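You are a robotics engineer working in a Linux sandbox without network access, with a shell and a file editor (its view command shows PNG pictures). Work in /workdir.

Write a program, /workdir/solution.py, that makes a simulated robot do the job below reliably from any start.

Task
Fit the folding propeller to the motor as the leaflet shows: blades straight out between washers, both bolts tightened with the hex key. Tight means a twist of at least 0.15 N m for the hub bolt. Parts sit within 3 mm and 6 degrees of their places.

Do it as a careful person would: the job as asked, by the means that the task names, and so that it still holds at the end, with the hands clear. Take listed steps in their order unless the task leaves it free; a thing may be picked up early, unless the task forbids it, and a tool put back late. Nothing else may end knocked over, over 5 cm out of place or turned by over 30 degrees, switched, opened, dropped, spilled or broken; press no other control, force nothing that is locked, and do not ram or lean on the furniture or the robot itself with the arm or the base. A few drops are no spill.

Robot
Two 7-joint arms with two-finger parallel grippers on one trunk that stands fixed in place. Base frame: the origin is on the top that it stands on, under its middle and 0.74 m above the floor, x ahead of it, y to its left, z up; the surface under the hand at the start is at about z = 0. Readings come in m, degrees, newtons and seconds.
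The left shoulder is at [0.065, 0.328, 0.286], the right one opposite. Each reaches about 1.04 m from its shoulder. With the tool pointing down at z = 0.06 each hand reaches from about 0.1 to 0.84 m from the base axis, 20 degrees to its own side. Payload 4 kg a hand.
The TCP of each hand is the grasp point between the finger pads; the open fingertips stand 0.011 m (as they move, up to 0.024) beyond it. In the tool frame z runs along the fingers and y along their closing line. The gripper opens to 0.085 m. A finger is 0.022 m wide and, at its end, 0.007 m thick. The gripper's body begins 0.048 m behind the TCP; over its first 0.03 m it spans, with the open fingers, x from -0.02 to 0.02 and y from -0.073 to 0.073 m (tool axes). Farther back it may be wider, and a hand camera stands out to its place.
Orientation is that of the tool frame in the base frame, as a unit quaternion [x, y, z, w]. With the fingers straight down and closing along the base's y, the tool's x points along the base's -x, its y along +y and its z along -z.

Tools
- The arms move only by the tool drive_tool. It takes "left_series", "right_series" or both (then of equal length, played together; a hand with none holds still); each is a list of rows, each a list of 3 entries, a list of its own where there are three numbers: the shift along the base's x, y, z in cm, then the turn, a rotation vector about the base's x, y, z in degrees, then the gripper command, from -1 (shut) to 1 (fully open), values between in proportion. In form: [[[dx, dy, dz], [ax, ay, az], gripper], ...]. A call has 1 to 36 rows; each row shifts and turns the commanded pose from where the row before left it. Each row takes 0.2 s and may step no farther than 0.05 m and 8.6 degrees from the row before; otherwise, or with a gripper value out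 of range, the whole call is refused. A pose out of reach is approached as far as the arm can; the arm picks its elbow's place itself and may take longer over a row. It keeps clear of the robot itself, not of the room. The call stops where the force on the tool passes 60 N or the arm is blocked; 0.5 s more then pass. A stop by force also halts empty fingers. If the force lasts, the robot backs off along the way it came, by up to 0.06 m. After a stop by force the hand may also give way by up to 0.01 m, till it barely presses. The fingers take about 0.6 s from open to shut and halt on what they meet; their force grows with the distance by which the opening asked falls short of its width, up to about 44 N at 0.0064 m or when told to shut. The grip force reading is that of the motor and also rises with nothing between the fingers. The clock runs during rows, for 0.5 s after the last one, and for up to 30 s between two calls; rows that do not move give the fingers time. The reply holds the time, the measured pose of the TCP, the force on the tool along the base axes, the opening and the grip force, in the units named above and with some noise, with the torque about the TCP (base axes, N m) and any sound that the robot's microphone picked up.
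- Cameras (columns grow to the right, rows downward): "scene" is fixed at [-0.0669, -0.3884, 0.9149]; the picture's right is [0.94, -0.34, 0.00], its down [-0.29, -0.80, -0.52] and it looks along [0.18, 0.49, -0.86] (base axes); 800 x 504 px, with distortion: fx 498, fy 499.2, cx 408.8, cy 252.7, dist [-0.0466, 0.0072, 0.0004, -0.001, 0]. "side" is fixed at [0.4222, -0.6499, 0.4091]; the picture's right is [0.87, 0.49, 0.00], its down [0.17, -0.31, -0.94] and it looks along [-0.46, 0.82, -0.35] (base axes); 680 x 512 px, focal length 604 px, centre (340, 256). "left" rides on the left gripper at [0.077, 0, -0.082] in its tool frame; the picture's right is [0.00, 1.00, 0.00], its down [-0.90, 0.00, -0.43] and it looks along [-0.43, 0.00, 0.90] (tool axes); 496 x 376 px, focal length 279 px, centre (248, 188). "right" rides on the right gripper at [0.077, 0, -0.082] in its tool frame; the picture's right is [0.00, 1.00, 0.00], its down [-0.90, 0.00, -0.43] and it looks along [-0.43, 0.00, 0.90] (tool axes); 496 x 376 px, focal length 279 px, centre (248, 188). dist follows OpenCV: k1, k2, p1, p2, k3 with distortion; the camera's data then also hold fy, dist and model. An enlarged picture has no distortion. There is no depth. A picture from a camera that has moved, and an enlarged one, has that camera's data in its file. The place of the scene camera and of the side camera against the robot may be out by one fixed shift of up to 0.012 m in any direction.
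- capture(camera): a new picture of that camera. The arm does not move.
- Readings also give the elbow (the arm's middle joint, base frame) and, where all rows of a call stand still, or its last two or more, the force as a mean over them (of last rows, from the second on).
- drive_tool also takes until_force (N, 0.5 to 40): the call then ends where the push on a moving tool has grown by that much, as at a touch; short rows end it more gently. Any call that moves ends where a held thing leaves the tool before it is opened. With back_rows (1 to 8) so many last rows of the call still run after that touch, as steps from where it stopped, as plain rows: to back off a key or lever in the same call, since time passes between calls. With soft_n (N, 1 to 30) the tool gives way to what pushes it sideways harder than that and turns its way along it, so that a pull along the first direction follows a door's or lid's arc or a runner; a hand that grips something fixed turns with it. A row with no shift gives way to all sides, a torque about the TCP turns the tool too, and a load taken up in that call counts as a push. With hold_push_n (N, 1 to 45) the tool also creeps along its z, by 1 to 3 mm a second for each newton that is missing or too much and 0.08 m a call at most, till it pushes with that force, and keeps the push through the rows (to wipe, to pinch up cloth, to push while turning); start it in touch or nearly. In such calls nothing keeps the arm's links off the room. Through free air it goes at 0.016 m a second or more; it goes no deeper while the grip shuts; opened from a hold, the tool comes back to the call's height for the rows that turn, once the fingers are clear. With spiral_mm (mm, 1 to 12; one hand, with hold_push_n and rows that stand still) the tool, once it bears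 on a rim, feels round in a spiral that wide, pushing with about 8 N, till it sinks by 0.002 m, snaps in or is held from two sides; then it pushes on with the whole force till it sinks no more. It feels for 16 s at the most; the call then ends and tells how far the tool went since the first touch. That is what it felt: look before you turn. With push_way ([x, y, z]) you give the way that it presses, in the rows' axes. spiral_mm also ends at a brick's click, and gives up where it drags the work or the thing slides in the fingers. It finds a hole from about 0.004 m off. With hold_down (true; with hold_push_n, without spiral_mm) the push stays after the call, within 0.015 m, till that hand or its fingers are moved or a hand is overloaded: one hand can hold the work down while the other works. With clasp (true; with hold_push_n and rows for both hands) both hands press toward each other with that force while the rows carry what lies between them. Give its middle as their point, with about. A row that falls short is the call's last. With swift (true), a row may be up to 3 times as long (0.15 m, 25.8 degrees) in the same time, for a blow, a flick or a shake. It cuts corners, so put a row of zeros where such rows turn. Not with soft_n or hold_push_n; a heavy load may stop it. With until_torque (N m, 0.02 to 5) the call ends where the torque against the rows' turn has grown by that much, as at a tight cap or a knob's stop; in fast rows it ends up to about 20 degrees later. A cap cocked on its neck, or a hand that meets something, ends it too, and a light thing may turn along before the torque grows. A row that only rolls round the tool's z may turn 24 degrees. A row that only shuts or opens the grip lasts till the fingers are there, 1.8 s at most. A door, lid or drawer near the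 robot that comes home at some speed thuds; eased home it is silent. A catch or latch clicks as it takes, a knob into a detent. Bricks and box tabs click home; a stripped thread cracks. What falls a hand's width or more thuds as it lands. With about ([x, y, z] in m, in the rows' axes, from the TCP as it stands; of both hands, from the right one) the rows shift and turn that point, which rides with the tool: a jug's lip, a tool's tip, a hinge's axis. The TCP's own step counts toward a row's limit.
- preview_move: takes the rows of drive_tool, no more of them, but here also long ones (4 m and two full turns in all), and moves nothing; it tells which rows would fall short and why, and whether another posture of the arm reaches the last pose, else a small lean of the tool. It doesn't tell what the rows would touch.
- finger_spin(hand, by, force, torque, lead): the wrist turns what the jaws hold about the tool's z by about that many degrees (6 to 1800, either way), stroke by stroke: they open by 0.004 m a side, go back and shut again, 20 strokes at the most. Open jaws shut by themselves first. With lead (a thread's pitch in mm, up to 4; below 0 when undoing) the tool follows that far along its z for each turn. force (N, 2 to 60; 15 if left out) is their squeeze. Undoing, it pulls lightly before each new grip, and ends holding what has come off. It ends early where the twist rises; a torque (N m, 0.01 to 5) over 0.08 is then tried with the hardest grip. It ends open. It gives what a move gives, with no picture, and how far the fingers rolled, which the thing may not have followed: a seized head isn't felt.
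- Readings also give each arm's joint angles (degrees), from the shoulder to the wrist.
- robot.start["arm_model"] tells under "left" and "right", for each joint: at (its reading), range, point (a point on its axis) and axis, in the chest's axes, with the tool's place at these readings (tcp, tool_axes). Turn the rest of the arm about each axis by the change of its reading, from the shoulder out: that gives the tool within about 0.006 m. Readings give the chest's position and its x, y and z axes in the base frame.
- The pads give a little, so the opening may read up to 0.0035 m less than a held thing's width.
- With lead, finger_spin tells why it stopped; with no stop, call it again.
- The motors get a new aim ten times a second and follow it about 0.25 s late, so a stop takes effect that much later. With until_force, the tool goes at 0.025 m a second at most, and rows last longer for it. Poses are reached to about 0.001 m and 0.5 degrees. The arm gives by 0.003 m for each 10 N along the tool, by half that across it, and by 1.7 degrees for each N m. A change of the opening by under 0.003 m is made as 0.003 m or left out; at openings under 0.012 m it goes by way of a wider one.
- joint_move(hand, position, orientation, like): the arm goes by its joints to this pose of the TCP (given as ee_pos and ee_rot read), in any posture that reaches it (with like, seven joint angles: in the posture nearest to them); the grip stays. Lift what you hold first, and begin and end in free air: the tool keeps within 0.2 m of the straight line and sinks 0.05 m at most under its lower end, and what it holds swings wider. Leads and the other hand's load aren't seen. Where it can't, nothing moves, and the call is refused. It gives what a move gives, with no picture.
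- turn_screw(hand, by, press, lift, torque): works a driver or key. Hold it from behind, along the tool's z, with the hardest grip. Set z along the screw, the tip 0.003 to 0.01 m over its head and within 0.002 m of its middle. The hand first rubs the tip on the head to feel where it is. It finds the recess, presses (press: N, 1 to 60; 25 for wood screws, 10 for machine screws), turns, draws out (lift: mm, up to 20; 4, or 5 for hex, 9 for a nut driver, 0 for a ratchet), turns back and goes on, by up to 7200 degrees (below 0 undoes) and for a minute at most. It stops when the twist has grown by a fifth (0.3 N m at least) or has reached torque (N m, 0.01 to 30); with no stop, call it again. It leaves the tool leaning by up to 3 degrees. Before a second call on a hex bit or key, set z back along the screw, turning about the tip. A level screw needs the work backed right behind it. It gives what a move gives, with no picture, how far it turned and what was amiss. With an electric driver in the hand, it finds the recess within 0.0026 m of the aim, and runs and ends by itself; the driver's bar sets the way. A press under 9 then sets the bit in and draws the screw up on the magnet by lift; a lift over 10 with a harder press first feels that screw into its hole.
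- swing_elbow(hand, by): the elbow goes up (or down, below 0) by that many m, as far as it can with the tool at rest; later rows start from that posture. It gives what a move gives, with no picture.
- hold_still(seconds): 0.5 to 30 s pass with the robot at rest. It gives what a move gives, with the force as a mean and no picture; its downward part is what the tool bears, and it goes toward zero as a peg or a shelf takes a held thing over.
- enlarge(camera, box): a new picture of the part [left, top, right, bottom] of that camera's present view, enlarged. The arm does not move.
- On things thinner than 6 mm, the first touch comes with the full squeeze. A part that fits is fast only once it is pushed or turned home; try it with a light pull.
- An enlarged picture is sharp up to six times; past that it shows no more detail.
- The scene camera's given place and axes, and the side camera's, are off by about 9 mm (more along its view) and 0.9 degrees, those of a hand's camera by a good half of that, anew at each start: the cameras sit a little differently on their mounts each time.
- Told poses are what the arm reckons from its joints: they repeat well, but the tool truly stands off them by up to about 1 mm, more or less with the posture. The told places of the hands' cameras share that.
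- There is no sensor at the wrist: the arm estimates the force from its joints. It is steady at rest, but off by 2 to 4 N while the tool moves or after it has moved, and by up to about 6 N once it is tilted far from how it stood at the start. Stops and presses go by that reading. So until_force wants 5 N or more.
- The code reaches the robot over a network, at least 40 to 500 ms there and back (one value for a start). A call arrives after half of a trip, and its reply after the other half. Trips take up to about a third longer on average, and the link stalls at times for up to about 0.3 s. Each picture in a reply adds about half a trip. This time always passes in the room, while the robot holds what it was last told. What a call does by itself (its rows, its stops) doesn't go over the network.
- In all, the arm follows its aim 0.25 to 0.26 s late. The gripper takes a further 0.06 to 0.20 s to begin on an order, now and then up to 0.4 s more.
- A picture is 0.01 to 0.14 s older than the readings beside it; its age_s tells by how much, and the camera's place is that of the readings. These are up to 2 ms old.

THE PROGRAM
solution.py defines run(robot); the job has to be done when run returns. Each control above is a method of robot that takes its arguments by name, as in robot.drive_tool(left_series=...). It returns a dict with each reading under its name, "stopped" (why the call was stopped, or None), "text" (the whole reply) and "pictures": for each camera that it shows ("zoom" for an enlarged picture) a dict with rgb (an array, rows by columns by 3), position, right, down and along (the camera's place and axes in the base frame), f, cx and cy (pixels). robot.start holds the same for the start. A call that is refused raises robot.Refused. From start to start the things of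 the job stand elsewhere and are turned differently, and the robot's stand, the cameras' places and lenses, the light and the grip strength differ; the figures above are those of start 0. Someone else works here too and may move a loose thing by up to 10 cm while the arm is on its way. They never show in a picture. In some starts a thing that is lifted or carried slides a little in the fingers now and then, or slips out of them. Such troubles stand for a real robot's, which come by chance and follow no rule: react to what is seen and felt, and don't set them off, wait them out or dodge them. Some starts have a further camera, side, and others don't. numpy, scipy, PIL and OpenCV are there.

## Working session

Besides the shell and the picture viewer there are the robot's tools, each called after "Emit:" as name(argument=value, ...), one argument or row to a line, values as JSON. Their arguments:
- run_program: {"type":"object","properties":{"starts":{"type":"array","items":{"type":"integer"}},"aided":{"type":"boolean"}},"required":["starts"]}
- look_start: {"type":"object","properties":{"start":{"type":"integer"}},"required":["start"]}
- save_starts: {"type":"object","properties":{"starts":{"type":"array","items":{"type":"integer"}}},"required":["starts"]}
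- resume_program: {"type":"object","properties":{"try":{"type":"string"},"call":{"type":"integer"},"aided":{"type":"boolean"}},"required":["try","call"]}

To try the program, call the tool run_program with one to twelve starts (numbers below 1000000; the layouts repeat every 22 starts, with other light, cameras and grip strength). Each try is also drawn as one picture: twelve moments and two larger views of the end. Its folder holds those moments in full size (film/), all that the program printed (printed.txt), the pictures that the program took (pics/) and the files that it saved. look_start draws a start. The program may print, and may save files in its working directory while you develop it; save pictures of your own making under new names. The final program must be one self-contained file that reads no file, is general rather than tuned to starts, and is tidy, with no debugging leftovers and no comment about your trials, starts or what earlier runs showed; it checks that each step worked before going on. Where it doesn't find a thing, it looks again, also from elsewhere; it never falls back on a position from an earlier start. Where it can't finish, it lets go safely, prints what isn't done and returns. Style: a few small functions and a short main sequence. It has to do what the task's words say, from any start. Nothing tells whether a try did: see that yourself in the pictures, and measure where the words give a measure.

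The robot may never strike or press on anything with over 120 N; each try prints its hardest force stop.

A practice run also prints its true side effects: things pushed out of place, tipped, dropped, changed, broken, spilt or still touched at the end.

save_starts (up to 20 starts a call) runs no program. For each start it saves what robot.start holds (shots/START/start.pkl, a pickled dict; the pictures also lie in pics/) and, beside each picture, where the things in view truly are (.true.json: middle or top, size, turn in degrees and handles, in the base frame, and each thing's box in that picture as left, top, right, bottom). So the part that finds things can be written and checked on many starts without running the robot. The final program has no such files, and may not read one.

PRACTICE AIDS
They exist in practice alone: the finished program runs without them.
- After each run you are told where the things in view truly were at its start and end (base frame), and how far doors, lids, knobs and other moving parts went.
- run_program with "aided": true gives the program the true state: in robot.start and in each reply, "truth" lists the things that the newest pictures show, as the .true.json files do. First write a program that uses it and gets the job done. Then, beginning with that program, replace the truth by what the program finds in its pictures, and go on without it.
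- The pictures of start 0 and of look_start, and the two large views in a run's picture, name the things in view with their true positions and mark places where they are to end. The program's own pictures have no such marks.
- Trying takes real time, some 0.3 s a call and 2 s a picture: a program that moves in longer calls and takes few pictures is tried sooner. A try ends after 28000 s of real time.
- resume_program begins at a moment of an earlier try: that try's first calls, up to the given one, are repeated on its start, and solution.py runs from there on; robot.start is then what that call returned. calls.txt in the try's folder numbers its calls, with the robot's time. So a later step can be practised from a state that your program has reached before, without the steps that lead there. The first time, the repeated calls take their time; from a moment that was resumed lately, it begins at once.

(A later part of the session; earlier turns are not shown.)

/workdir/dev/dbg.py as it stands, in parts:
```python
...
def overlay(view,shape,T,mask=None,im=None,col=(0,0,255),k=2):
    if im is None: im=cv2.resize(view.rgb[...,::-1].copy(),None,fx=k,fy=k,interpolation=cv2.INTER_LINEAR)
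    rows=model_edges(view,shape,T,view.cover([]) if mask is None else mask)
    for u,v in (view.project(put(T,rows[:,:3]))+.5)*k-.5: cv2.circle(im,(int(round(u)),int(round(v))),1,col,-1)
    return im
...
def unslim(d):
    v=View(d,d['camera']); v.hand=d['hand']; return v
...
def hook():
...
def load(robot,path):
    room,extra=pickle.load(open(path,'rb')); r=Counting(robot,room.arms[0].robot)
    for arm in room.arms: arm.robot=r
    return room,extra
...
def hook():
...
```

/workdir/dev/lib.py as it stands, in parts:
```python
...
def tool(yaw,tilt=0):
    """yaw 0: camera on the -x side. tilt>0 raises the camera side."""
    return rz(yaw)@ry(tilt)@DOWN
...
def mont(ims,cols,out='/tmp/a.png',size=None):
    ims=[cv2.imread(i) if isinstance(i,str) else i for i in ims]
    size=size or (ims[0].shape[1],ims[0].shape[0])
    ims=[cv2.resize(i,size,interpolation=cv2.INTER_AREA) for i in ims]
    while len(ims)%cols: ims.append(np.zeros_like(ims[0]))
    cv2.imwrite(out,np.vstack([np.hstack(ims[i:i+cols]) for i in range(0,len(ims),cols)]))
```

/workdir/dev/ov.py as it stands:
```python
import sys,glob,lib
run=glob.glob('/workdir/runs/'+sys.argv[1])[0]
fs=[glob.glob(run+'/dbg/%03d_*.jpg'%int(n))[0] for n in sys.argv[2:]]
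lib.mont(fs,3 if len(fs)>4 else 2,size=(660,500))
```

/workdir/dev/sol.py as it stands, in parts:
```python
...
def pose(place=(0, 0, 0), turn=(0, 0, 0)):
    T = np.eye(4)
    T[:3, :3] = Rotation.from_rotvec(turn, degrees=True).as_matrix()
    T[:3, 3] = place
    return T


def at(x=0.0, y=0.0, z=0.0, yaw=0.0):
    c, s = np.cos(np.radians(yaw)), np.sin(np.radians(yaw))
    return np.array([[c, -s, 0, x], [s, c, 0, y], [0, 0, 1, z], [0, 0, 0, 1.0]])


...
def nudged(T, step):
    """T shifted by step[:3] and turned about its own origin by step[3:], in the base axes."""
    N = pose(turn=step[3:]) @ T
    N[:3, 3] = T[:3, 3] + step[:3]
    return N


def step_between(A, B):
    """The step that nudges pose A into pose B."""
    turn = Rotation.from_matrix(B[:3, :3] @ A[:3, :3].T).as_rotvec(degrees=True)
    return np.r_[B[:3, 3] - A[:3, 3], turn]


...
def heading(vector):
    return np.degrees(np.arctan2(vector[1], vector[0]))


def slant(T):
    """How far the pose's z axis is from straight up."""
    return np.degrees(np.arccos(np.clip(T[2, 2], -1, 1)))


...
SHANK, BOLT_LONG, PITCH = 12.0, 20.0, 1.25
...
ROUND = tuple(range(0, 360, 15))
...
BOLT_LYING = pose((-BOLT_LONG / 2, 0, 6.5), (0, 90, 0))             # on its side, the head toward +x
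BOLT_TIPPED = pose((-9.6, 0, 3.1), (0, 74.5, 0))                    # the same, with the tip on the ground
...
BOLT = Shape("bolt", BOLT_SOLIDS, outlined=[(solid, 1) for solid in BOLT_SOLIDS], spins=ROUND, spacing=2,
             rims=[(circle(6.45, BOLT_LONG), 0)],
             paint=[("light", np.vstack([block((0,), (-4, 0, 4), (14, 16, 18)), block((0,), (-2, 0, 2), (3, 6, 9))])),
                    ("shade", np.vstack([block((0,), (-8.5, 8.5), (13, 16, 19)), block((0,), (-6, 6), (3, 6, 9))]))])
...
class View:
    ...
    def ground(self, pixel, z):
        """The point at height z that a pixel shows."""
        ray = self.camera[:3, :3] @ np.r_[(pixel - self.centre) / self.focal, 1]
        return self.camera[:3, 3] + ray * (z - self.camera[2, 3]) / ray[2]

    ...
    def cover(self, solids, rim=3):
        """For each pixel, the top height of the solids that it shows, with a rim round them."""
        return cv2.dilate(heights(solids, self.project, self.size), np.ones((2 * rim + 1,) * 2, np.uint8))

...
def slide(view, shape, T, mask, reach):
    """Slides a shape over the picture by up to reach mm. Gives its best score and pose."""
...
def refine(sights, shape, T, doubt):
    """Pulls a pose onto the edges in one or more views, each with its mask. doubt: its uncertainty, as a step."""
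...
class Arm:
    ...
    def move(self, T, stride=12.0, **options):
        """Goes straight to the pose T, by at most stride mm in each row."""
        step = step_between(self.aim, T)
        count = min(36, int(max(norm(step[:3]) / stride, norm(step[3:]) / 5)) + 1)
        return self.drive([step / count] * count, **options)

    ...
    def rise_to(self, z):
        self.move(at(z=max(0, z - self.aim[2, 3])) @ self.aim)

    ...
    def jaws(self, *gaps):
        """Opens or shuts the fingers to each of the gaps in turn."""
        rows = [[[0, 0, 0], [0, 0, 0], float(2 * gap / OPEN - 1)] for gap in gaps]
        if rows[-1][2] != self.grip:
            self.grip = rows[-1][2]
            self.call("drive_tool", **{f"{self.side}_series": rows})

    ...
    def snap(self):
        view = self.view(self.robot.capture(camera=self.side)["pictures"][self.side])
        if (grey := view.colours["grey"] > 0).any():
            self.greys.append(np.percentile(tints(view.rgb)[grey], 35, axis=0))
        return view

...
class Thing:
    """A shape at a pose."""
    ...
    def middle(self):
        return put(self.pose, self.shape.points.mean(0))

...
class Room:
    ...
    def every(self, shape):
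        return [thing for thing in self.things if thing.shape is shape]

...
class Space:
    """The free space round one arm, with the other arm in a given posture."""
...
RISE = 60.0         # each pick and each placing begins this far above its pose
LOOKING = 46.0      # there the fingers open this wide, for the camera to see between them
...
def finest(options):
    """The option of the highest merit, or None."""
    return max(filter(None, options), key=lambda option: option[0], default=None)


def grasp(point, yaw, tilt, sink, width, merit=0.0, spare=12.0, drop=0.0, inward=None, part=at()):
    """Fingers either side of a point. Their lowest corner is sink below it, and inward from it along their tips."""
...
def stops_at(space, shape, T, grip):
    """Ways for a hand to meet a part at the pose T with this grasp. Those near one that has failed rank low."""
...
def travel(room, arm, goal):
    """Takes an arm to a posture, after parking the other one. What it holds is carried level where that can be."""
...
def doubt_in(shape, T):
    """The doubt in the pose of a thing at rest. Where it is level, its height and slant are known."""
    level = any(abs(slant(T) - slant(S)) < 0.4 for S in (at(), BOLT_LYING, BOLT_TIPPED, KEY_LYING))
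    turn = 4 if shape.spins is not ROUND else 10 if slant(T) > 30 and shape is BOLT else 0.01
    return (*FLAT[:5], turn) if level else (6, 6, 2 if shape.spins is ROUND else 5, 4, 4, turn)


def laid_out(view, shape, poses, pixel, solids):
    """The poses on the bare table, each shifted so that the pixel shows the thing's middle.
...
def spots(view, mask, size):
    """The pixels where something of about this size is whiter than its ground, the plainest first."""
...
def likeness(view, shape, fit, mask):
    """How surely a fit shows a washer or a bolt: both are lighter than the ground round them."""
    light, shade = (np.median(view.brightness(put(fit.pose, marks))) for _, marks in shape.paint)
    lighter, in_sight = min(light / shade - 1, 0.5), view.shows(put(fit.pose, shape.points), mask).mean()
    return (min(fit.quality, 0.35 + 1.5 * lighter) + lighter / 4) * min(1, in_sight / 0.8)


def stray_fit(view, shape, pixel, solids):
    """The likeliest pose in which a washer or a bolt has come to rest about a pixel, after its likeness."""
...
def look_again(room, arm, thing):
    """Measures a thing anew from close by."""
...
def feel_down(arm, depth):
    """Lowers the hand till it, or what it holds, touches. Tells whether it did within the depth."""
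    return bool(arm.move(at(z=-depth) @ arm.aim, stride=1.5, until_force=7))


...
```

```bash
cd /workdir/dev; cat src/d_arms.py; cat res.sh; grep -n "STEP" ../runs/066_start17/trace.txt | sed -n 12,13p
```

```text
# ---------------------------------------------------------------- arms

OPEN = 85.0
PARKED = np.array([32.0, -32, 95, 75, -25, 95, 0])      # upper arm leaning away from the work


def camera_pose(picture):
    T = np.eye(4)
    T[:3, :3] = Rotation.from_matrix(np.c_[picture["right"], picture["down"], picture["along"]]).as_matrix()
    T[:3, 3] = 1000 * np.asarray(picture["position"])
    return T


class Chain:
    """Forward and inverse kinematics of one arm."""

    def __init__(self, start, side):
        model, chest = start["arm_model"][side], 1000 * np.array(start["chest position"])
        self.read_at, self.limits = np.array(model["at"]), np.array(model["range"])
        self.pivots = 1000 * np.array(model["point"]) + chest
        self.axes = np.array(model["axis"]) / norm(model["axis"], axis=1)[:, None]
        self.tool = pose(1000 * np.array(model["tcp"]) + chest,
                         Rotation.from_matrix(np.transpose(model["tool_axes"])).as_rotvec(degrees=True))
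        (self.upright,), (pivots,), (axes,) = self.forward(np.zeros((1, 7)))
        self.senses = np.sign(axes.sum(1))
        self.shoulder = np.r_[pivots[0, :2], pivots[1, 2]]
        self.lengths = np.diff([*pivots[[1, 3, 5], 2], self.upright[2, 3]])

    def forward(self, postures):
        """Tool poses, joint places and joint axes for rows of joint angles."""
        T, pivots, axes = np.tile(np.eye(4), (len(postures), 1, 1)), [], []
        for pivot, axis, angles in zip(self.pivots, self.axes, (postures - self.read_at).T):
            pivots.append(T[:, :3, :3] @ pivot + T[:, :3, 3])
            axes.append(T[:, :3, :3] @ axis)
            T[:, :3, :3] = T[:, :3, :3] @ rotations(axis, angles)
            T[:, :3, 3] = pivots[-1] - T[:, :3, :3] @ pivot
        return T @ self.tool, np.stack(pivots, 1), np.stack(axes, 1)

    def postures(self, T, swivels=np.arange(-75, 76, 15)):
        """Joint angles that reach T, for each elbow swivel and branch, or None beyond reach."""
        upper, fore, hand = self.lengths
        wrist = T[:3, 3] - hand * T[:3, 2] - self.shoulder
        line = wrist / norm(wrist)
        foot = (upper ** 2 - fore ** 2 + wrist @ wrist) / (2 * norm(wrist))
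        if abs(foot) >= upper:
            return None
        up = np.array([-1e-3, 0, 1]) - line[2] * line
        elbow = foot * line + np.sqrt(upper ** 2 - foot ** 2) * rotations(line, swivels) @ (up / norm(up))
        y, z, rows = (0, 1, 0), (0, 0, 1), []
        for front in (1, -1):
            q1, q2 = heading(front * elbow.T), front * np.degrees(np.arccos((elbow[:, 2] / upper).clip(-1, 1)))
            R = rotations(z, q1) @ rotations(y, q2)
            forearm = np.einsum("nji,nj->in", R, wrist - elbow)
            q3, q4 = heading(forearm), np.degrees(np.arctan2(norm(forearm[:2], axis=0), forearm[2]))
            W = (R @ rotations(z, q3) @ rotations(y, q4)).transpose(0, 2, 1) @ T[:3, :3] @ self.upright[:3, :3].T
            for bend in (1, -1):
                q6 = bend * np.degrees(np.arccos(W[:, 2, 2].clip(-1, 1)))
                rows.append(np.c_[q1, q2, q3, q4, heading(bend * W[:, :2, 2].T), q6,
                                  heading(bend * (W[:, 2, :2] * (-1, 1)).T)])
        return self.polished(np.vstack(rows) * self.senses, T)

    def polished(self, postures, T, steps=2):
        """Newton steps from postures that nearly reach the pose T, or each its own."""
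        for _ in range(steps):
            tools, pivots, axes = self.forward(postures)
            turn = np.cross(tools[:, :3, :3], T[..., :3, :3], axis=-2).sum(2) / 2
            error = np.c_[(T[..., :3, 3] - tools[:, :3, 3]) / 300, turn]
            slope = np.dstack([np.cross(axes, tools[:, None, :3, 3] - pivots) / 300, axes])
            pull = np.linalg.solve(slope.transpose(0, 2, 1) @ slope + 1e-3 * np.eye(6), error[..., None])
            postures = postures + np.degrees(slope @ pull)[..., 0]
        return (postures + 180) % 360 - 180

    def slack(self, postures):
        """How far each posture is from the nearest end of a joint."""
        return np.minimum(postures - self.limits[:, 0], self.limits[:, 1] - postures).min(-1)

    def column(self):
        """Balls for the base and shoulder, which never move."""
        x, y, z = self.shoulder
        return np.vstack([beads((x, y, 0), (x, y, z), 47), beads((x - 35, y, 20), (x - 35, y, 70), 33)])

    def links(self, pivots):
        """Balls for the upper arm (the first eight) and the forearm, for each set of joint places."""
        upper = np.linspace(pivots[:, 1], pivots[:, 3], 9, axis=1)[:, 1:]
        fore = np.linspace(pivots[:, 3], pivots[:, 5], 8, axis=1)[:, 1:]
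        radii = np.r_[56, 52, 48, 48, 48, 48, 52, 60, 52, 46, 42, 42, 42, 44, 48]
        return np.dstack([np.hstack([upper, fore]), np.tile(radii, (len(pivots), 1))])

    def balls(self, posture):
        """Balls round the whole arm and its hand."""
        (tool,), pivots, _ = self.forward(posture[None])
        wrist, middle, tip = put(tool, [(0, 0, -self.lengths[2]), (25, 0, -130), (0, 0, -10)])
        return np.vstack([self.column(), self.links(pivots)[0], beads(wrist, middle, 50), beads(middle, tip, 85)])


class Arm:
    """One arm with its gripper and camera."""

    def __init__(self, robot, side):
        self.robot, self.side, self.chain = robot, side, Chain(robot.start, side)
        self.grip = 1.0
        self.part, self.in_hand = None, None        # what it holds, and its pose in the tool's frame
        self.least_gap = 0.0                        # fingers closer than this have lost it
        self.greys = []                             # the tints of grey things in each of the camera's pictures
        self.note(robot.start)
        self.aim = self.tool                        # the commanded pose
        self.mount = inv(self.tool) @ camera_pose(robot.start["pictures"][side])

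    @property
    def busy(self):
        return bool(np.abs(self.joints - PARKED).max() > 12)

    @property
    def held(self):
        """The pose of what the hand holds."""
        return self.tool @ self.in_hand

    def note(self, reply):
        def read(name):
            return np.array(reply[f"{self.side}_{name}"], float)

        self.tool = pose(1000 * read("ee_pos"), Rotation.from_quat(read("ee_rot")).as_rotvec(degrees=True))
        self.joints, self.gap = read("joint angles"), 1000 * read("finger_gap")
        self.force, self.moment = read("ft_force"), read("moment")

    def call(self, control, path=(), **arguments):
        """Runs a control that commands the poses of a path. Gives why it was stopped, or None."""
        reply = getattr(self.robot, control)(**arguments)
        self.note(reply)
        stopped, path = reply["stopped"], [self.aim, *path]
        self.aim = min(path, key=self.miss) if stopped else path[-1]
        if self.miss(self.aim) > 4 or stopped and "measured" in stopped:
            self.aim = self.tool
        if self.part:
            self.part.pose = self.held
            if self.gap < self.least_gap:
                lost, self.part = self.part, None
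                raise Lost(lost)
        return stopped

    def miss(self, T):
        return norm(step_between(self.tool, T) * (1, 1, 1, 2, 2, 2))

    def drive(self, steps, **options):
        steps = np.array(steps, float)
        rows = [[(step[:3] / 10).tolist(), step[3:].tolist(), self.grip] for step in steps]
        path = accumulate(np.repeat(steps / 10, 10, axis=0), nudged, initial=self.aim)
        return self.call("drive_tool", path, **{f"{self.side}_series": rows}, **options)

    def move(self, T, stride=12.0, **options):
        """Goes straight to the pose T, by at most stride mm in each row."""
        step = step_between(self.aim, T)
        count = min(36, int(max(norm(step[:3]) / stride, norm(step[3:]) / 5)) + 1)
        return self.drive([step / count] * count, **options)

    def bring(self, T, **options):
        """Takes what the hand holds straight to the pose T."""
        return self.move(T @ inv(self.in_hand), **options)

    def rise_to(self, z):
        self.move(at(z=max(0, z - self.aim[2, 3])) @ self.aim)

    def swing(self, posture):
        T = self.chain.forward(posture[None])[0][0]
        return self.call("joint_move", [T], hand=self.side, position=(T[:3, 3] / 1000).tolist(),
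                         orientation=Rotation.from_matrix(T[:3, :3]).as_quat().tolist(), like=posture.tolist())

    def jaws(self, *gaps):
        """Opens or shuts the fingers to each of the gaps in turn."""
        rows = [[[0, 0, 0], [0, 0, 0], float(2 * gap / OPEN - 1)] for gap in gaps]
        if rows[-1][2] != self.grip:
            self.grip = rows[-1][2]
            self.call("drive_tool", **{f"{self.side}_series": rows})

    def view(self, picture):
        view = View(picture, self.tool @ self.mount)
        view.hand = [put(self.tool, solid) for solid in finger_solids(self.gap)]
        return view

    def snap(self):
        view = self.view(self.robot.capture(camera=self.side)["pictures"][self.side])
        if (grey := view.colours["grey"] > 0).any():
            self.greys.append(np.percentile(tints(view.rgb)[grey], 35, axis=0))
        return view

    def zoom(self, points, margin, shape=None):
        """An enlarged picture of what lies within a margin of one or more points, made plain for the shape that is sought."""
        whole, points = self.wide_view, np.reshape(points, (-1, 3))
        whole.camera = self.tool @ self.mount
        pixels = whole.project(points)
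        share = (np.ptp(pixels, axis=0) + 2 * margin * whole.scale(points.mean(0))) / whole.size
        half = whole.size / 2 * np.clip(share.max(), 0.17, 0.99)
        middle = np.clip((pixels.min(0) + pixels.max(0)) / 2, half, whole.size - half)
        box = np.r_[middle - half, middle + half].round().astype(int).tolist()
        picture = self.robot.enlarge(camera=self.side, box=box)["pictures"]["zoom"]
        if shape is WASHER:
            picture = {**picture, "rgb": cream_first(picture["rgb"], np.median(self.greys, 0))}
        return self.view(picture)

    def calibrate(self):
        """Finds how the camera really sits on the hand, from how it sees the finger pads."""
        self.wide_view, told = self.snap(), self.mount[:3, :3]
        for gap in (66, 58, 74, 66):
            self.jaws(gap)
            self.call("hold_still", seconds=0.5)
            view = self.zoom(self.tool[:3, 3], gap / 2 + 12)
            view.hand = []
            guesses = [at(*view.camera[:3, 2] * depth) @ self.tool for depth in range(-16, 17, 2)]
            fit = match(view, pad_marks(self.gap), guesses, 20, (4, 4, 4, 0.7, 0.7, 0.7))
            self.mount = inv(fit.pose) @ view.camera
            if fit.quality > 0.85:
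                return
            self.mount[:3, :3] = told
        raise Trouble(f"the {self.side} camera does not show the fingers clearly")


#!/bin/bash
# res.sh folder step
cat > /workdir/solution.py <<EOT
import sys,os; os.environ['OMP_NUM_THREADS']='1'; sys.path.insert(0,'/workdir/dev')
import sol,dbg,time; dbg.hook()
def run(robot):
    dbg.resume(robot,'$1',$2)
EOT
grep "STEP $2" /workdir/runs/$1/trace.txt
132:[318] STEP 11 fit a bolt 8 t 654 cpu 72
201:[425] STEP 12 fit a bolt 8 t 812 cpu 99
```

```bash
cd /workdir; cat > dev/exp_bolt.py <<'E'
import sys,os; os.environ['OMP_NUM_THREADS']='1'; sys.path.insert(0,'/workdir/dev')
import sol,dbg,time; dbg.hook()
from sol import *
def run(robot):
    room,_=dbg.load(robot,'/workdir/runs/066_start17/state_11.pkl'); R=dbg.R[0]
    def tl(arm,b):
        arm.snap(); t=min((t for t in R.truth if 'bolt' in t['name']),key=lambda t:norm(1000*np.array(t['centre'])-b.middle()))
        return '%.0f/%.0f'%(t['tilt'],(t['yaw']-heading(arm.tool[:,1]))%60)
    for trial in range(12):
        b=room.every(BOLT)[trial%2]; regrip=trial//2%2
        sp=Space(room,room.arms[1],without=b); g=grasp((0,0,BOLT_LONG),0,25,7,13)
        room.setbacks=4; stop=finest(stops_at(sp,BOLT,b.pose,g)); room.setbacks=0; arm=stop.arm
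        arm.jaws(LOOKING); travel(room,arm,stop.posture); look_again(room,arm,b)
        change=min((step_between(stop.pose,b.pose@at(yaw=s)) for s in BOLT.spins),key=lambda s:norm(s[3:]))
        b.pose=nudged(stop.pose,change); tool=b.pose@inv(g.in_hand); out=[tl(arm,b)]
        arm.jaws(g.opening); arm.move(at(z=14)@tool); feel_down(arm,14); arm.jaws(0); out.append('shut '+tl(arm,b))
        if regrip: arm.jaws(17); out.append('open '+tl(arm,b)); arm.jaws(0); out.append('shut '+tl(arm,b))
        arm.move(at(z=RISE)@tool); out.append('up '+tl(arm,b))
        arm.move(at(z=9)@tool); feel_down(arm,9); arm.jaws(g.opening); arm.rise_to(tool[2,3]+RISE)
        print(trial,out)
E
cp dev/exp_bolt.py solution.py
```

```text
(no output)
```

Emit:
resume_program(
  try="066_start17",
  call=318,
  aided=true,
)

```text
start 17: the program ran to its end; ended at 913 s after 211 calls; force stops 0; side effects: none; picture: runs/067_start17/film.png
truly, at the start (base frame, m): propeller blade middle [0.076, 0.54, 0.007], turned -19.0 degrees; nylon washer middle [0.055, -0.075, 0.016], turned -90.0 degrees; nylon washer middle [0.102, -0.075, 0.016], turned -90.0 degrees; propeller blade middle [0.119, 0.742, 0.007], turned 127.0 degrees; nylon washer middle [0.055, -0.125, 0.016], turned -90.0 degrees; nylon washer middle [0.102, -0.125, 0.016], turned -90.0 degrees; clamp plate middle [0.208, 0.027, 0.004], turned -138.0 degrees; hub bolt middle [0.145, -0.075, 0.015], turned -90.0 degrees; hub bolt middle [0.145, -0.125, 0.015], turned -90.0 degrees; t-handle hex key middle [0.205, -0.1, 0.066], turned -90.0 degrees; washer carton middle [0.545, 0.755, 0.035], turned -86.0 degrees; leaflet middle [0.374, 0.343, 0.133], turned -74.0 degrees
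truly, at the end (base frame, m): propeller blade middle [0.154, 0.114, 0.061], turned -90.0 degrees; nylon washer middle [0.155, 0.277, 0.053], turned -58.0 degrees; nylon washer middle [0.155, 0.223, 0.053], turned -105.0 degrees; propeller blade middle [0.156, 0.387, 0.061], turned 90.0 degrees; nylon washer middle [0.155, 0.277, 0.066], turned 115.0 degrees; nylon washer middle [0.155, 0.224, 0.066], turned 99.0 degrees; clamp plate middle [0.155, 0.25, 0.071], turned 90.0 degrees; hub bolt middle [0.145, -0.075, 0.015], turned -90.0 degrees; hub bolt middle [0.146, -0.125, 0.015], turned -91.0 degrees; t-handle hex key middle [0.205, -0.1, 0.066], turned -90.0 degrees; tape measure middle [0.52, -0.27, 0.033], turned -107.0 degrees
0 ['0/45', 'shut 2/59', 'up 0/45']
1 ['0/60', 'shut 1/60', 'up 0/14']
2 ['0/14', 'shut 0/58', 'open 0/58', 'shut 1/59', 'up 0/0']
3 ['0/60', 'shut 1/59', 'open 0/60', 'shut 1/60', 'up 0/59']
4 ['0/59', 'shut 3/59', 'up 0/0']
5 ['0/15', 'shut 4/58', 'up 0/14']
6 ['0/59', 'shut 0/59', 'open 0/59', 'shut 0/59', 'up 0/43']
7 ['0/58', 'shut 3/58', 'open 0/58', 'shut 2/58', 'up 0/14']
8 ['0/59', 'shut 2/59', 'up 0/43']
9 ['0/58', 'shut 1/59', 'up 0/14']
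10 ['0/60', 'shut 0/60', 'open 0/60', 'shut 0/60', 'up 0/45']
11 ['0/44', 'shut 6/1', 'open 0/1', 'shut 3/60', 'up 0/59']
```

```bash
cd /workdir; python3 dev/ov.py 066_start17 63 71 72 66 89 91; sed -n 1,159p dev/src/e_room.py
```

```text
# ---------------------------------------------------------------- room

FAR = 25.0                  # clearances beyond this are all alike
SELF_MARGIN = 13.0          # what the robot keeps between its own parts
ZONE = (-220.0, 560.0)      # the arms stay between these x
HEADROOM = 135.0            # upper arms and forearms stay above all that lies on the table


class Thing:
    """A shape at a pose."""

    def __init__(self, shape, T):
        self.shape, self.pose = shape, T
        self.step = None        # the step that has brought it to its seat
        self.face_up = True     # None while it is not known
        self.tight = False

    def solids(self):
        return self.shape.placed(self.pose)

    def middle(self):
        return put(self.pose, self.shape.points.mean(0))

    def is_fallen(self):
        return self.shape in LYING and slant(self.pose) > 30

    def balls(self, margin):
        points = put(self.pose, self.shape.points)
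        return np.c_[points, np.full(len(points), 20.0 if self.shape is LEAFLET else margin)]


class Room:
    """The arms, and all that is known to stand round them."""

    def __init__(self, robot):
        self.arms = [Arm(robot, "left"), Arm(robot, "right")]
        self.things = []
        self.table = None           # the corners of the top
        self.unknown = 285.0        # things not yet found may stand this high
        self.key_seat = None        # how the key stood in the tray at first
        self.misses = []            # the stops at which a hand has failed to take a part
        self.setbacks = 0           # failures since the last step that worked

    def every(self, shape):
        return [thing for thing in self.things if thing.shape is shape]

    def the(self, shape):
        return self.every(shape)[0]

    def other(self, arm):
        return self.arms[arm is self.arms[0]]

    def lacks(self, shape):
        return len(self.every(shape)) < COUNT[shape]

    def add(self, shape, poses):
        """Takes in new things at these poses, till none of that shape is lacking."""
        poses = iter(poses)
        while self.lacks(shape) and (T := next(poses, None)) is not None:
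            thing = Thing(shape, T)
            if all(norm(thing.middle() - known.middle()) > 12 for known in self.every(shape)):
                self.things.append(thing)

    def lies_open(self, thing):
        """Whether no other part is over a thing's middle."""
        offsets = np.vstack([other.balls(0)[:, :3] for other in self.things if other not in (thing, self.the(RIG))]) - thing.middle()
        return not ((norm(offsets[:, :2], axis=1) < 10) & (offsets[:, 2] > 0)).any()

    def is_under_blade(self, thing):
        """Whether a thing would meet a blade if it were lifted."""
        points, blades = thing.balls(0), np.vstack([blade.balls(0) for blade in self.every(BLADE)])
        return cdist(points[:, :2], blades[blades[:, 2] > points[:, 2].max() + 5, :2]).min(initial=FAR) < 6

    def misses_at(self, thing):
        return len([miss for miss in self.misses if distance(miss.pose, thing.pose) < 15])

    def solids(self, but=None):
        return [solid for thing in self.things if thing is not but for solid in thing.solids()]

    def room_round(self, thing, poses):
        """For each pose of a thing, how far it is, seen from above, from all others and from the table's edge."""
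        def cells(points):
            return (points[..., :2] / 2 + 600).clip(0, 1199).astype(int)

        table = heights([np.c_[self.table[:, 0], np.ones(len(self.table))]], cells, (1200, 1200))
        bare = table * (heights(self.solids(but=thing) + self.robot_solids(), cells, (1200, 1200)) == 0)
        spread = 2 * cv2.distanceTransform(bare.astype(np.uint8), cv2.DIST_L2, 3)
        return np.array([spread.T[tuple(cells(put(T, thing.shape.points[::9])).T)].min() for T in poses])

    def from_edge(self, point):
        """How far a point is inside the edge of the table."""
        return cv2.pointPolygonTest(self.table, (float(point[0]), float(point[1])), True)

    def on_table(self, point, margin=-10.0):
        return self.from_edge(point) > margin

    def robot_solids(self):
        """The parts of the robot that stand on the table."""
        columns = [rod(52, 0, 330, *arm.chain.shoulder[:2]) for arm in self.arms]
        return columns + [rod(52, 0, 45), block((-120, 67), (-32, 32), (85, 112)), rod(40, 0, 90)]


def box_clearance(T, boxes, balls, floor):
    """How far boxes in the frame T are from the balls and from a level floor. A gap to the floor is sure, and counts more."""
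    lowest = (put(T, boxes[:, :3])[:, 2] - boxes[:, 3:6] @ abs(T[2, :3]) - boxes[:, 6]).min()
    balls = balls[balls[:, 2] + balls[:, 3] > lowest - FAR]
    local, sizes = (balls[:, :3] - T[:3, 3]) @ T[:3, :3], boxes[:, 3:6] + boxes[:, 6:]
    room = balls[:, 3:] + FAR
    near = ((local > (boxes[:, :3] - sizes).min(0) - room) & (local < (boxes[:, :3] + sizes).max(0) + room)).all(1)
    return min(max(lowest - floor, 5 * (lowest - floor)), (box_distance(local[near], boxes) - balls[near, 3]).min(initial=FAR))


class Space:
    """The free space round one arm, with the other arm in a given posture."""

    def __init__(self, room, arm, margin=0.0, other=PARKED, without=None):
        self.room, self.arm, self.floor = room, arm, room.unknown if margin else 0.0
        self.known = {}     # stops that have been worked out
        robot = np.vstack([MAST, room.other(arm).chain.balls(other)]) + (0, 0, 0, SELF_MARGIN)
        things = [thing.balls(margin) for thing in room.things if thing is not without]
        self.column = arm.chain.column() + (0, 0, 0, SELF_MARGIN)
        self.balls = np.vstack([robot, self.column, *things])
        self.tall = np.vstack([robot, *(thing.balls(margin) for thing in room.every(LEAFLET))])

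    def for_hand(self, T, boxes):
        x = put(T, boxes[:, :3])[:, 0]
        return min(box_clearance(T, boxes, self.balls, self.floor), x.min() - 40 - ZONE[0], ZONE[1] - 40 - x.max())

    def for_links(self, postures, boxes):
        """For each posture, the clearance of the upper arm and the forearm."""
        tools, pivots, _ = self.arm.chain.forward(postures)
        links = self.arm.chain.links(pivots)
        middles, radii = links[..., :3], links[..., 3]

        def to_balls(balls):
            return (cdist(middles.reshape(-1, 3), balls[:, :3]) - balls[:, 3]).min(1).reshape(radii.shape)

        upper = (middles[:, :8] - tools[:, None, :3, 3]) @ tools[:, :3, :3]
        to_hand = box_distance(upper.reshape(-1, 3), boxes).reshape(-1, 8) - SELF_MARGIN
        x, z = middles[..., 0], middles[..., 2]
        around = np.minimum.reduce([to_balls(self.tall), x - ZONE[0], ZONE[1] - x, z - HEADROOM])
        return np.hstack([around - radii, to_hand - radii[:, :8], (to_balls(self.column) - radii)[:, 8:]]).min(1)

    def on_the_way(self, postures):
        """The least clearance of the arm, its hand and what it holds, over a row of postures."""
        arm, boxes = self.arm, hand_boxes(self.arm.gap)
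        least = min(self.for_links(postures, boxes).min(), arm.chain.slack(postures).min())
        tools, pivots, _ = arm.chain.forward(postures)
        for T, links in zip(tools, arm.chain.links(pivots)):
            least = min(least, self.for_hand(T, boxes))
            if arm.part:
                balls = np.vstack([self.balls, links + (0, 0, 0, SELF_MARGIN)])
                least = min(least, box_clearance(T @ arm.in_hand, arm.part.shape.boxes, balls, self.floor),
                            (self.room.from_edge(T[:, 3]) - 90) / 3)
            if least < -FAR:
                break
        return least
```

View /tmp/a.png

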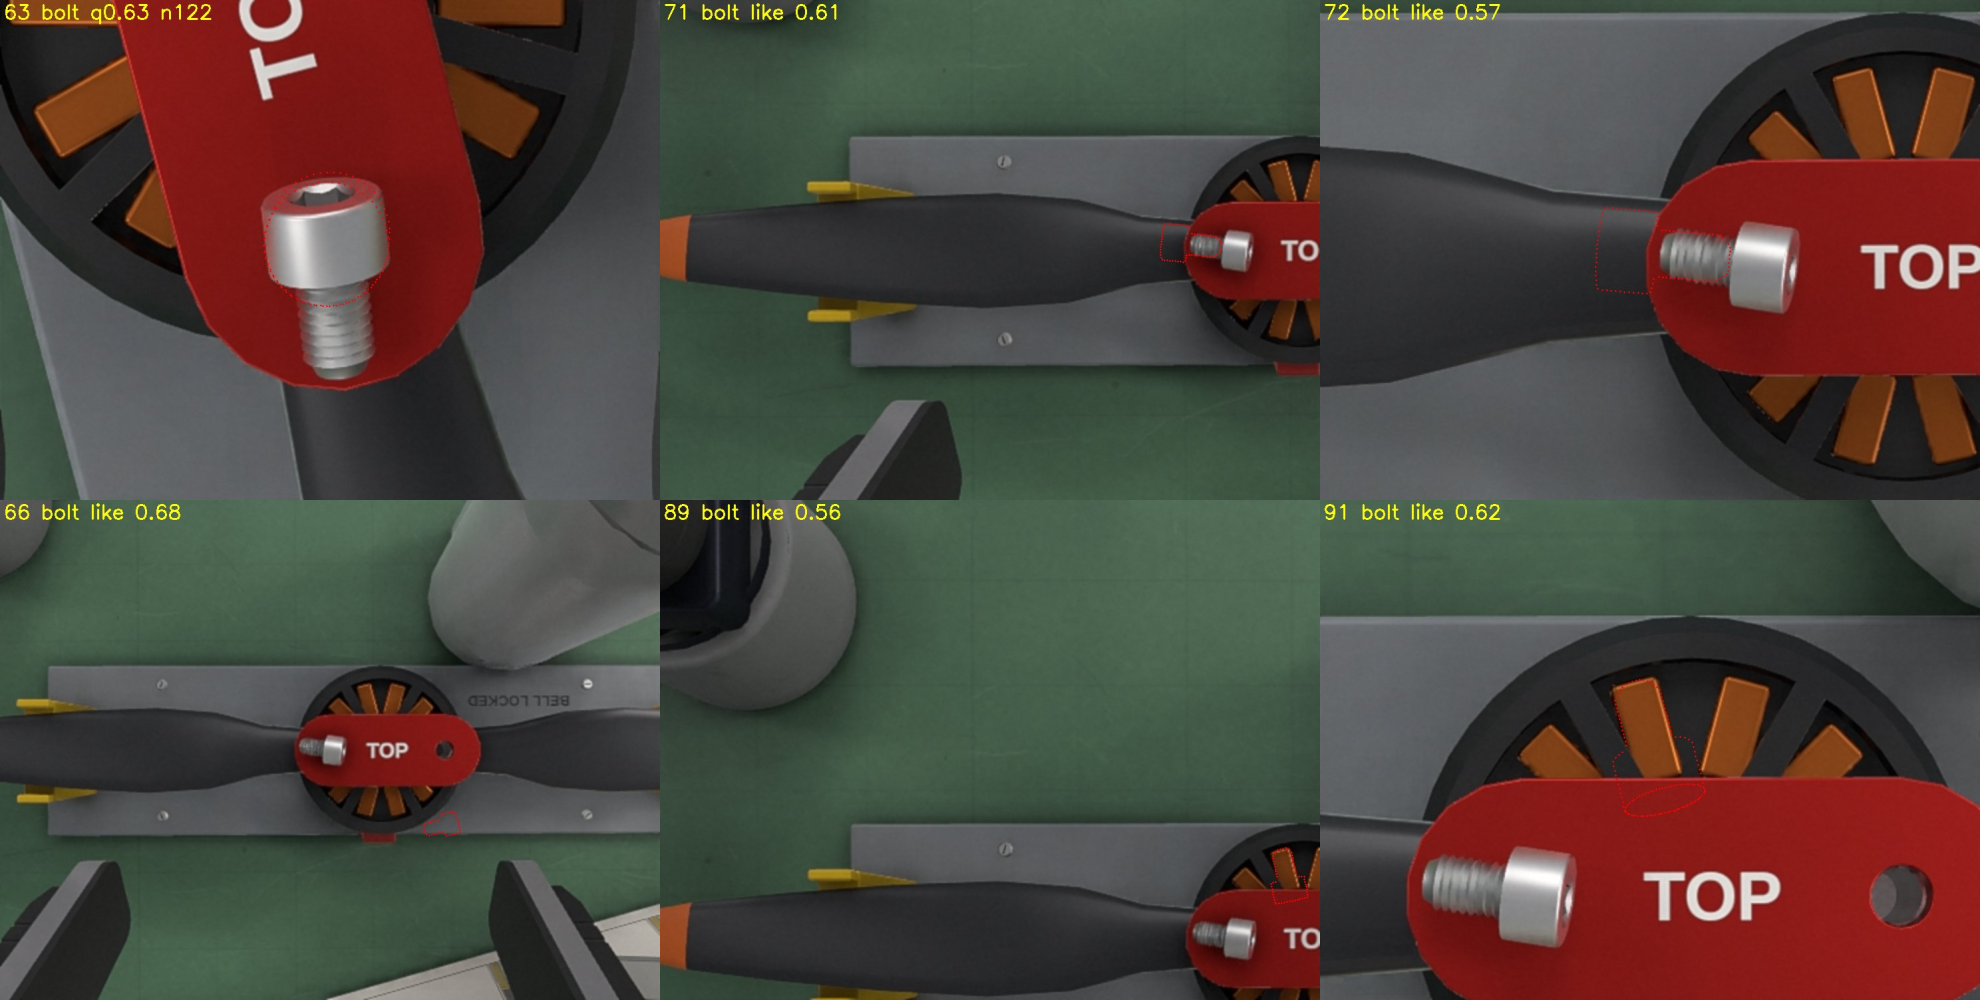

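```bash
cd /workdir/dev; cat o4.py; cat > o23.py <<'E'
import pickle,sys
from dbg import *
import sol,lib
for n in (71,72,79):
    d=pickle.load(open('/workdir/runs/066_start17/dbg/%03d_bolt.pkl'%n,'rb')); v=unslim(d['view']); solids=d['solids']
    print(n,'pixel',d['pixel'],v.ground(d['pixel'],80).round(1),'spots',[tuple(v.ground(p,80)[:2].round()) for p in spots(v,v.cover(v.hand),18)])
    poses=[at(yaw=yaw)@T for yaw in ROUND for T in (BOLT_LYING,BOLT_TIPPED)]
    poses=laid_out(v,BOLT,poses,d['pixel'],solids)
    mask=v.cover(v.hand+[s for s in solids if s[:,2].max()>poses[0][2,3]+7])
    tr=sorted((slide(v,BOLT,T,mask,7) for T in poses),key=lambda t:-t[0])
    for sc,T in tr[:6]:
        f=refine([(v,mask)],BOLT,T,doubt_in(BOLT,T)); print('  %.2f'%sc,Thing(BOLT,T).middle().round(),'head %.0f slant %.0f'%(heading(T[:,2]),slant(T)),'q %.2f like %.2f'%(f.quality,likeness(v,BOLT,f,mask)))
E
python3 o23.py; grep -A12 "def rested" src/a_geometry.py
```

```text
import pickle,glob,re,sys,sol,dbg
from sol import *
rows=[]
for f in sorted(glob.glob('../runs/05[6-9]*/dbg/*_bolt.pkl')+glob.glob('../runs/06*/dbg/*_bolt.pkl')):
    d=pickle.load(open(f,'rb'))
    if 'pixel' not in d: continue
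    v=dbg.unslim(d['view'])
    ts=[t for t in d['truth'] if 'bolt' in t['name'] and norm(v.project(1000*np.array(t['centre']))-d['pixel'])/v.scale(1000*np.array(t['centre']))<14]
    sure,T=stray_fit(v,BOLT,d['pixel'],d['solids'])
    if ts:
        t=ts[0]; e=norm(put(T,(0,0,10))-1000*np.array(t['centre']))
        rows.append((f[8:-9],v.focal,t['tilt'],slant(T),e,sure))
    else: rows.append((f[8:-9],v.focal,-1,slant(T),0,sure))
for big in (0,1):
    R=[r for r in rows if (r[1]>900)==big]
    good=[r for r in R if r[2]>=0]
    print('close' if big else 'far',len(good),'wrong slant',sum(abs(r[2]-r[3])>8 for r in good),'err>2.2',sum(r[4]>2.2 for r in good),'sure',np.percentile([r[5] for r in good],[0,10,50]).round(2),'false',np.sort([r[5] for r in R if r[2]<0])[::-1][:8].round(2))
    if big or len(sys.argv)>1:
        for r in good:
            if abs(r[2]-r[3])>8 or r[4]>2.2 or r[5]<.62: print('  %s f%.0f true %.0f got %.0f err %.1f sure %.2f'%r)
71 pixel [383. 171.] [146.8 201.2  80. ] spots [(np.float64(154.0), np.float64(223.0)), (np.float64(155.0), np.float64(252.0)), (np.float64(123.0), np.float64(99.0)), (np.float64(186.0), np.float64(100.0)), (np.float64(119.0), np.float64(218.0)), (np.float64(170.0), np.float64(202.0)), (np.float64(189.0), np.float64(206.0)), (np.float64(185.0), np.float64(145.0))]
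  0.33 [151. 202.  70.] head 60 slant 74 q 0.50 like 0.49
  0.30 [148. 202.  70.] head 90 slant 74 q 0.49 like 0.53
  0.29 [152. 206.  70.] head -90 slant 77 q 0.48 like 0.60
  0.29 [141. 204.  70.] head -30 slant 74 q 0.43 like 0.40
  0.29 [149. 206.  70.] head -120 slant 93 q 0.39 like 0.50
  0.29 [149. 206.  70.] head -121 slant 78 q 0.41 like 0.53
72 pixel [248.53 188.88] [152.2 206.7  80. ] spots [(np.float64(154.0), np.float64(223.0)), (np.float64(154.0), np.float64(257.0)), (np.float64(117.0), np.float64(218.0)), (np.float64(169.0), np.float64(202.0)), (np.float64(114.0), np.float64(257.0)), (np.float64(135.0), np.float64(257.0)), (np.float64(134.0), np.float64(245.0)), (np.float64(135.0), np.float64(235.0))]
  0.30 [153. 207.  81.] head -90 slant 90 q 0.43 like 0.53
  0.30 [151. 208.  81.] head -105 slant 74 q 0.22 like 0.35
  0.28 [153. 207.  72.] head -90 slant 94 q 0.46 like 0.57
  0.28 [151. 206.  80.] head 96 slant 54 q 0.30 like 0.32
  0.27 [151. 207.  72.] head -105 slant 111 q 0.34 like 0.47
  0.27 [150. 207.  81.] head -120 slant 90 q 0.28 like 0.37
79 pixel [362. 119.] [188.7 274.7  80. ] spots [(np.float64(154.0), np.float64(223.0)), (np.float64(154.0), np.float64(250.0)), (np.float64(295.0), np.float64(144.0)), (np.float64(253.0), np.float64(292.0)), (np.float64(135.0), np.float64(286.0)), (np.float64(189.0), np.float64(275.0)), (np.float64(188.0), np.float64(316.0)), (np.float64(170.0), np.float64(202.0))]
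  0.34 [199. 287.  14.] head 105 slant 90 q 0.50 like 0.56
  0.34 [199. 288.  14.] head 105 slant 74 q 0.50 like 0.57
  0.31 [199. 288.  14.] head -105 slant 74 q 0.35 like 0.41
  0.30 [199. 293.  14.] head -105 slant 90 q 0.28 like 0.37
  0.28 [196. 286.  14.] head 0 slant 74 q 0.52 like 0.22
  0.26 [196. 287.  14.] head 0 slant 90 q 0.46 like 0.23
def rested(points, solids):
    """The motion that lifts a thing with these points from the bare table onto the solids that stand there."""
    foot = points.mean(0) * (1, 1, 0)
    relief = cv2.erode(heights(solids, lambda p: (p - foot)[:, :2] + 200, (400, 400)), None)
    x, y, _ = (points - foot).T
    under = relief[(y + 200).astype(int).clip(0, 399), (x + 200).astype(int).clip(0, 399)]
    if np.ptp(under) == 0:
        return at(z=under[0])
    facets = ConvexHull(np.vstack([np.c_[x, y, under], (0, 0, -9)])).equations
    *normal, offset = max(facets[facets[:, 2] > 0.1], key=lambda facet: facet[3] / facet[2])
    return pose(foot - (0, 0, offset / normal[2]), np.degrees(np.cross((0, 0, 1), normal))) @ at(*-foot)
```

```bash
cd /workdir/dev; sed -i "s/d=pickle.load(open('\/workdir\/runs\/066_start17\/dbg\/%03d_bolt.pkl'%n,'rb')); v=unslim(d\['view'\]); solids=d\['solids'\]/&; d['pixel']=spots(v,v.cover(v.hand),18)[0]/; s/,'spots',.*/)/" o23.py; cat >> o23.py <<'E'
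    print(stray_fit(v,BOLT,d['pixel'],solids)[0], [t for t in d['truth'] if 'bolt' in t['name']][0]['centre'],len(solids))
    cv2.imwrite('/tmp/b%d.jpg'%n,overlay(v,BOLT,refine([(v,mask)],BOLT,tr[0][1],doubt_in(BOLT,tr[0][1])).pose,mask))
lib.mont(['/tmp/b71.jpg','/tmp/b72.jpg'],2,size=(660,500))
E
python3 o23.py
```

```text
71 pixel [431. 186.] [153.6 222.9  80. ]
  0.68 [154. 220.  81.] head 75 slant 74 q 0.85 like 0.97
  0.68 [154. 220.  81.] head 75 slant 90 q 0.83 like 0.95
  0.62 [154. 220.  81.] head 90 slant 74 q 0.85 like 0.97
  0.61 [154. 221.  81.] head 90 slant 90 q 0.79 like 0.92
  0.47 [157. 223.  81.] head 180 slant 74 q 0.54 like 0.67
  0.45 [157. 223.  81.] head -165 slant 74 q 0.43 like 0.55
0.975 [0.154, 0.219, 0.08] 48
72 pixel [328. 196.] [153.7 222.9  80. ]
  0.54 [155. 220.  81.] head 75 slant 90 q 0.77 like 0.90
  0.53 [155. 220.  81.] head 75 slant 74 q 0.73 like 0.85
  0.46 [155. 220.  81.] head 90 slant 74 q 0.71 like 0.83
  0.45 [153. 221.  81.] head 90 slant 90 q 0.77 like 0.90
  0.39 [157. 223.  81.] head 180 slant 74 q 0.43 like 0.55
  0.38 [152. 223.  81.] head -15 slant 74 q 0.36 like 0.48
0.8958333333333334 [0.154, 0.219, 0.08] 48
79 pixel [246.  41.] [153.5 222.8  80. ]
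  0.67 [154. 220.  81.] head 75 slant 74 q 0.84 like 0.96
  0.67 [154. 221.  81.] head 75 slant 90 q 0.81 like 0.93
  0.62 [154. 221.  81.] head 90 slant 90 q 0.81 like 0.93
  0.61 [154. 220.  81.] head 90 slant 74 q 0.84 like 0.96
  0.45 [157. 223.  81.] head 180 slant 74 q 0.50 like 0.62
  0.44 [157. 223.  81.] head -165 slant 74 q 0.43 like 0.55
0.965 [0.154, 0.219, 0.08] 48
```

View /tmp/a.png

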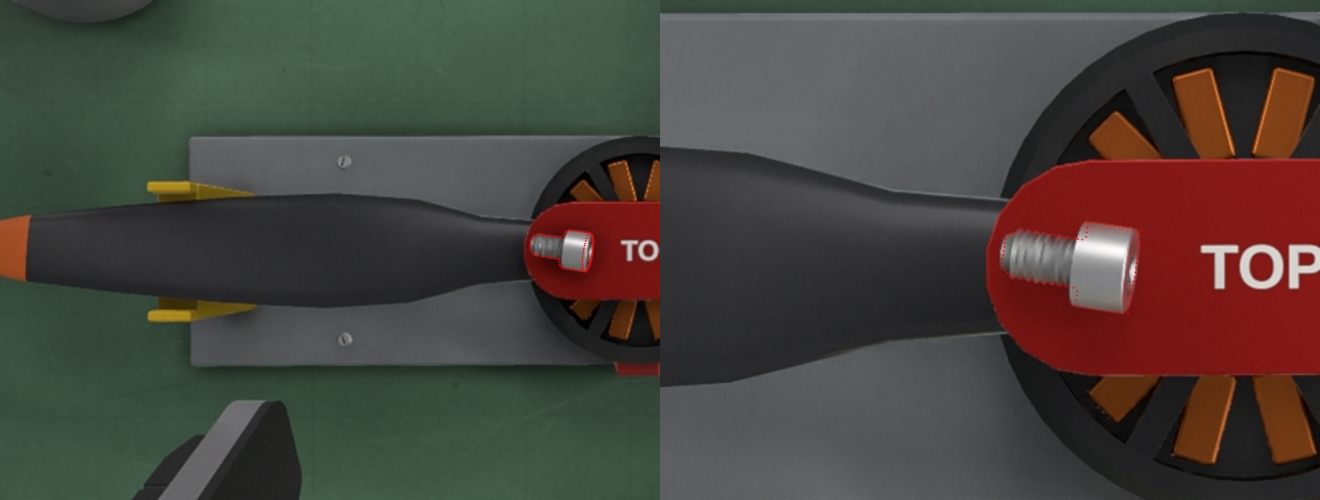

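```bash
cd /workdir; awk -F'[][]' '$2>=757 && $2<=778' runs/066_start17/trace.txt | cut -c1-200 | sed 's/  */ /g' | grep -v "look_down_on\|inspect\|stray\|small_th" | head -30; sed -n '770,778p' runs/066_start17/calls.txt | cut -c1-220; awk -F'[][]' '$2>=545 && $2<=700' runs/066_start17/trace.txt | cut -c1-160 | sed 's/  */ /g' | grep  "drag\|pick\|feel\|set \|gap" | head -30
```

```text
[765] STEP 30 fit a bolt 8 t 1627 cpu 254
[765] pick bolt l m-16.6 t-30 yaw20 at [ 27. 150. 7.] w 13 19
[773] feel False short -0.4 F [ 4. -1. -2.] 
[775] !! in pick : a bolt is lost
[775] search bolt [ 17. 147. 66.]
[776] STOPPED joint_move stopped (left hand): the held thing left the tool; the commanded pose is now the measured one
[776] TEXT heard: thud
[776] !! in travel : the left arm was stopped on its way: stopped (left hand): the held thing left the tool; the commanded pose is now the measured one
770 1641.9 s enlarge
771 1643.6 s drive_tool
772 1645.0 s drive_tool
773 1647.7 s drive_tool
774 1648.7 s drive_tool
775 1650.3 s drive_tool
776 1652.2 s joint_move
777 1654.2 s drive_tool
778 1658.3 s joint_move
[559] drag bolt left [ 11. -81. 6.] [-10. -23. 0.] tilt 45
[571] feel True short 10.6 F [3. 2. 2.] 
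[588] drag bolt left [ 10. -85. 6.] [-10. -23. 0.] tilt 55
[594] feel True short 10.5 F [2. 2. 4.] 
[621] drag bolt left [ 7. -89. 6.] [ -0. -60. 0.] tilt 45
[633] feel True short 12.2 F [1. 3. 3.] 
[660] pick bolt l m-19.1 t25 yaw-143 at [ 16. -89. 7.] w 13 21.083333333333336
[673] feel False short 0.2 F [ 2. 1. -0.] 
[675] gap 12.8
[675] set l m-9.0 t25 yaw22 at [ 298. -135. 6.]
[685] feel False short 0.7 F [1. 3. 6.] z 6.2
[689] pick bolt l m-7.1 t-30 yaw-164 at [ 301. -139. 7.] w 13 23
[695] feel False short -0.8 F [1. 4. 1.] 
[697] gap 12.8
[697] set l m-16.8 t60 yaw-150 at [ 144. -125. 6.]
```

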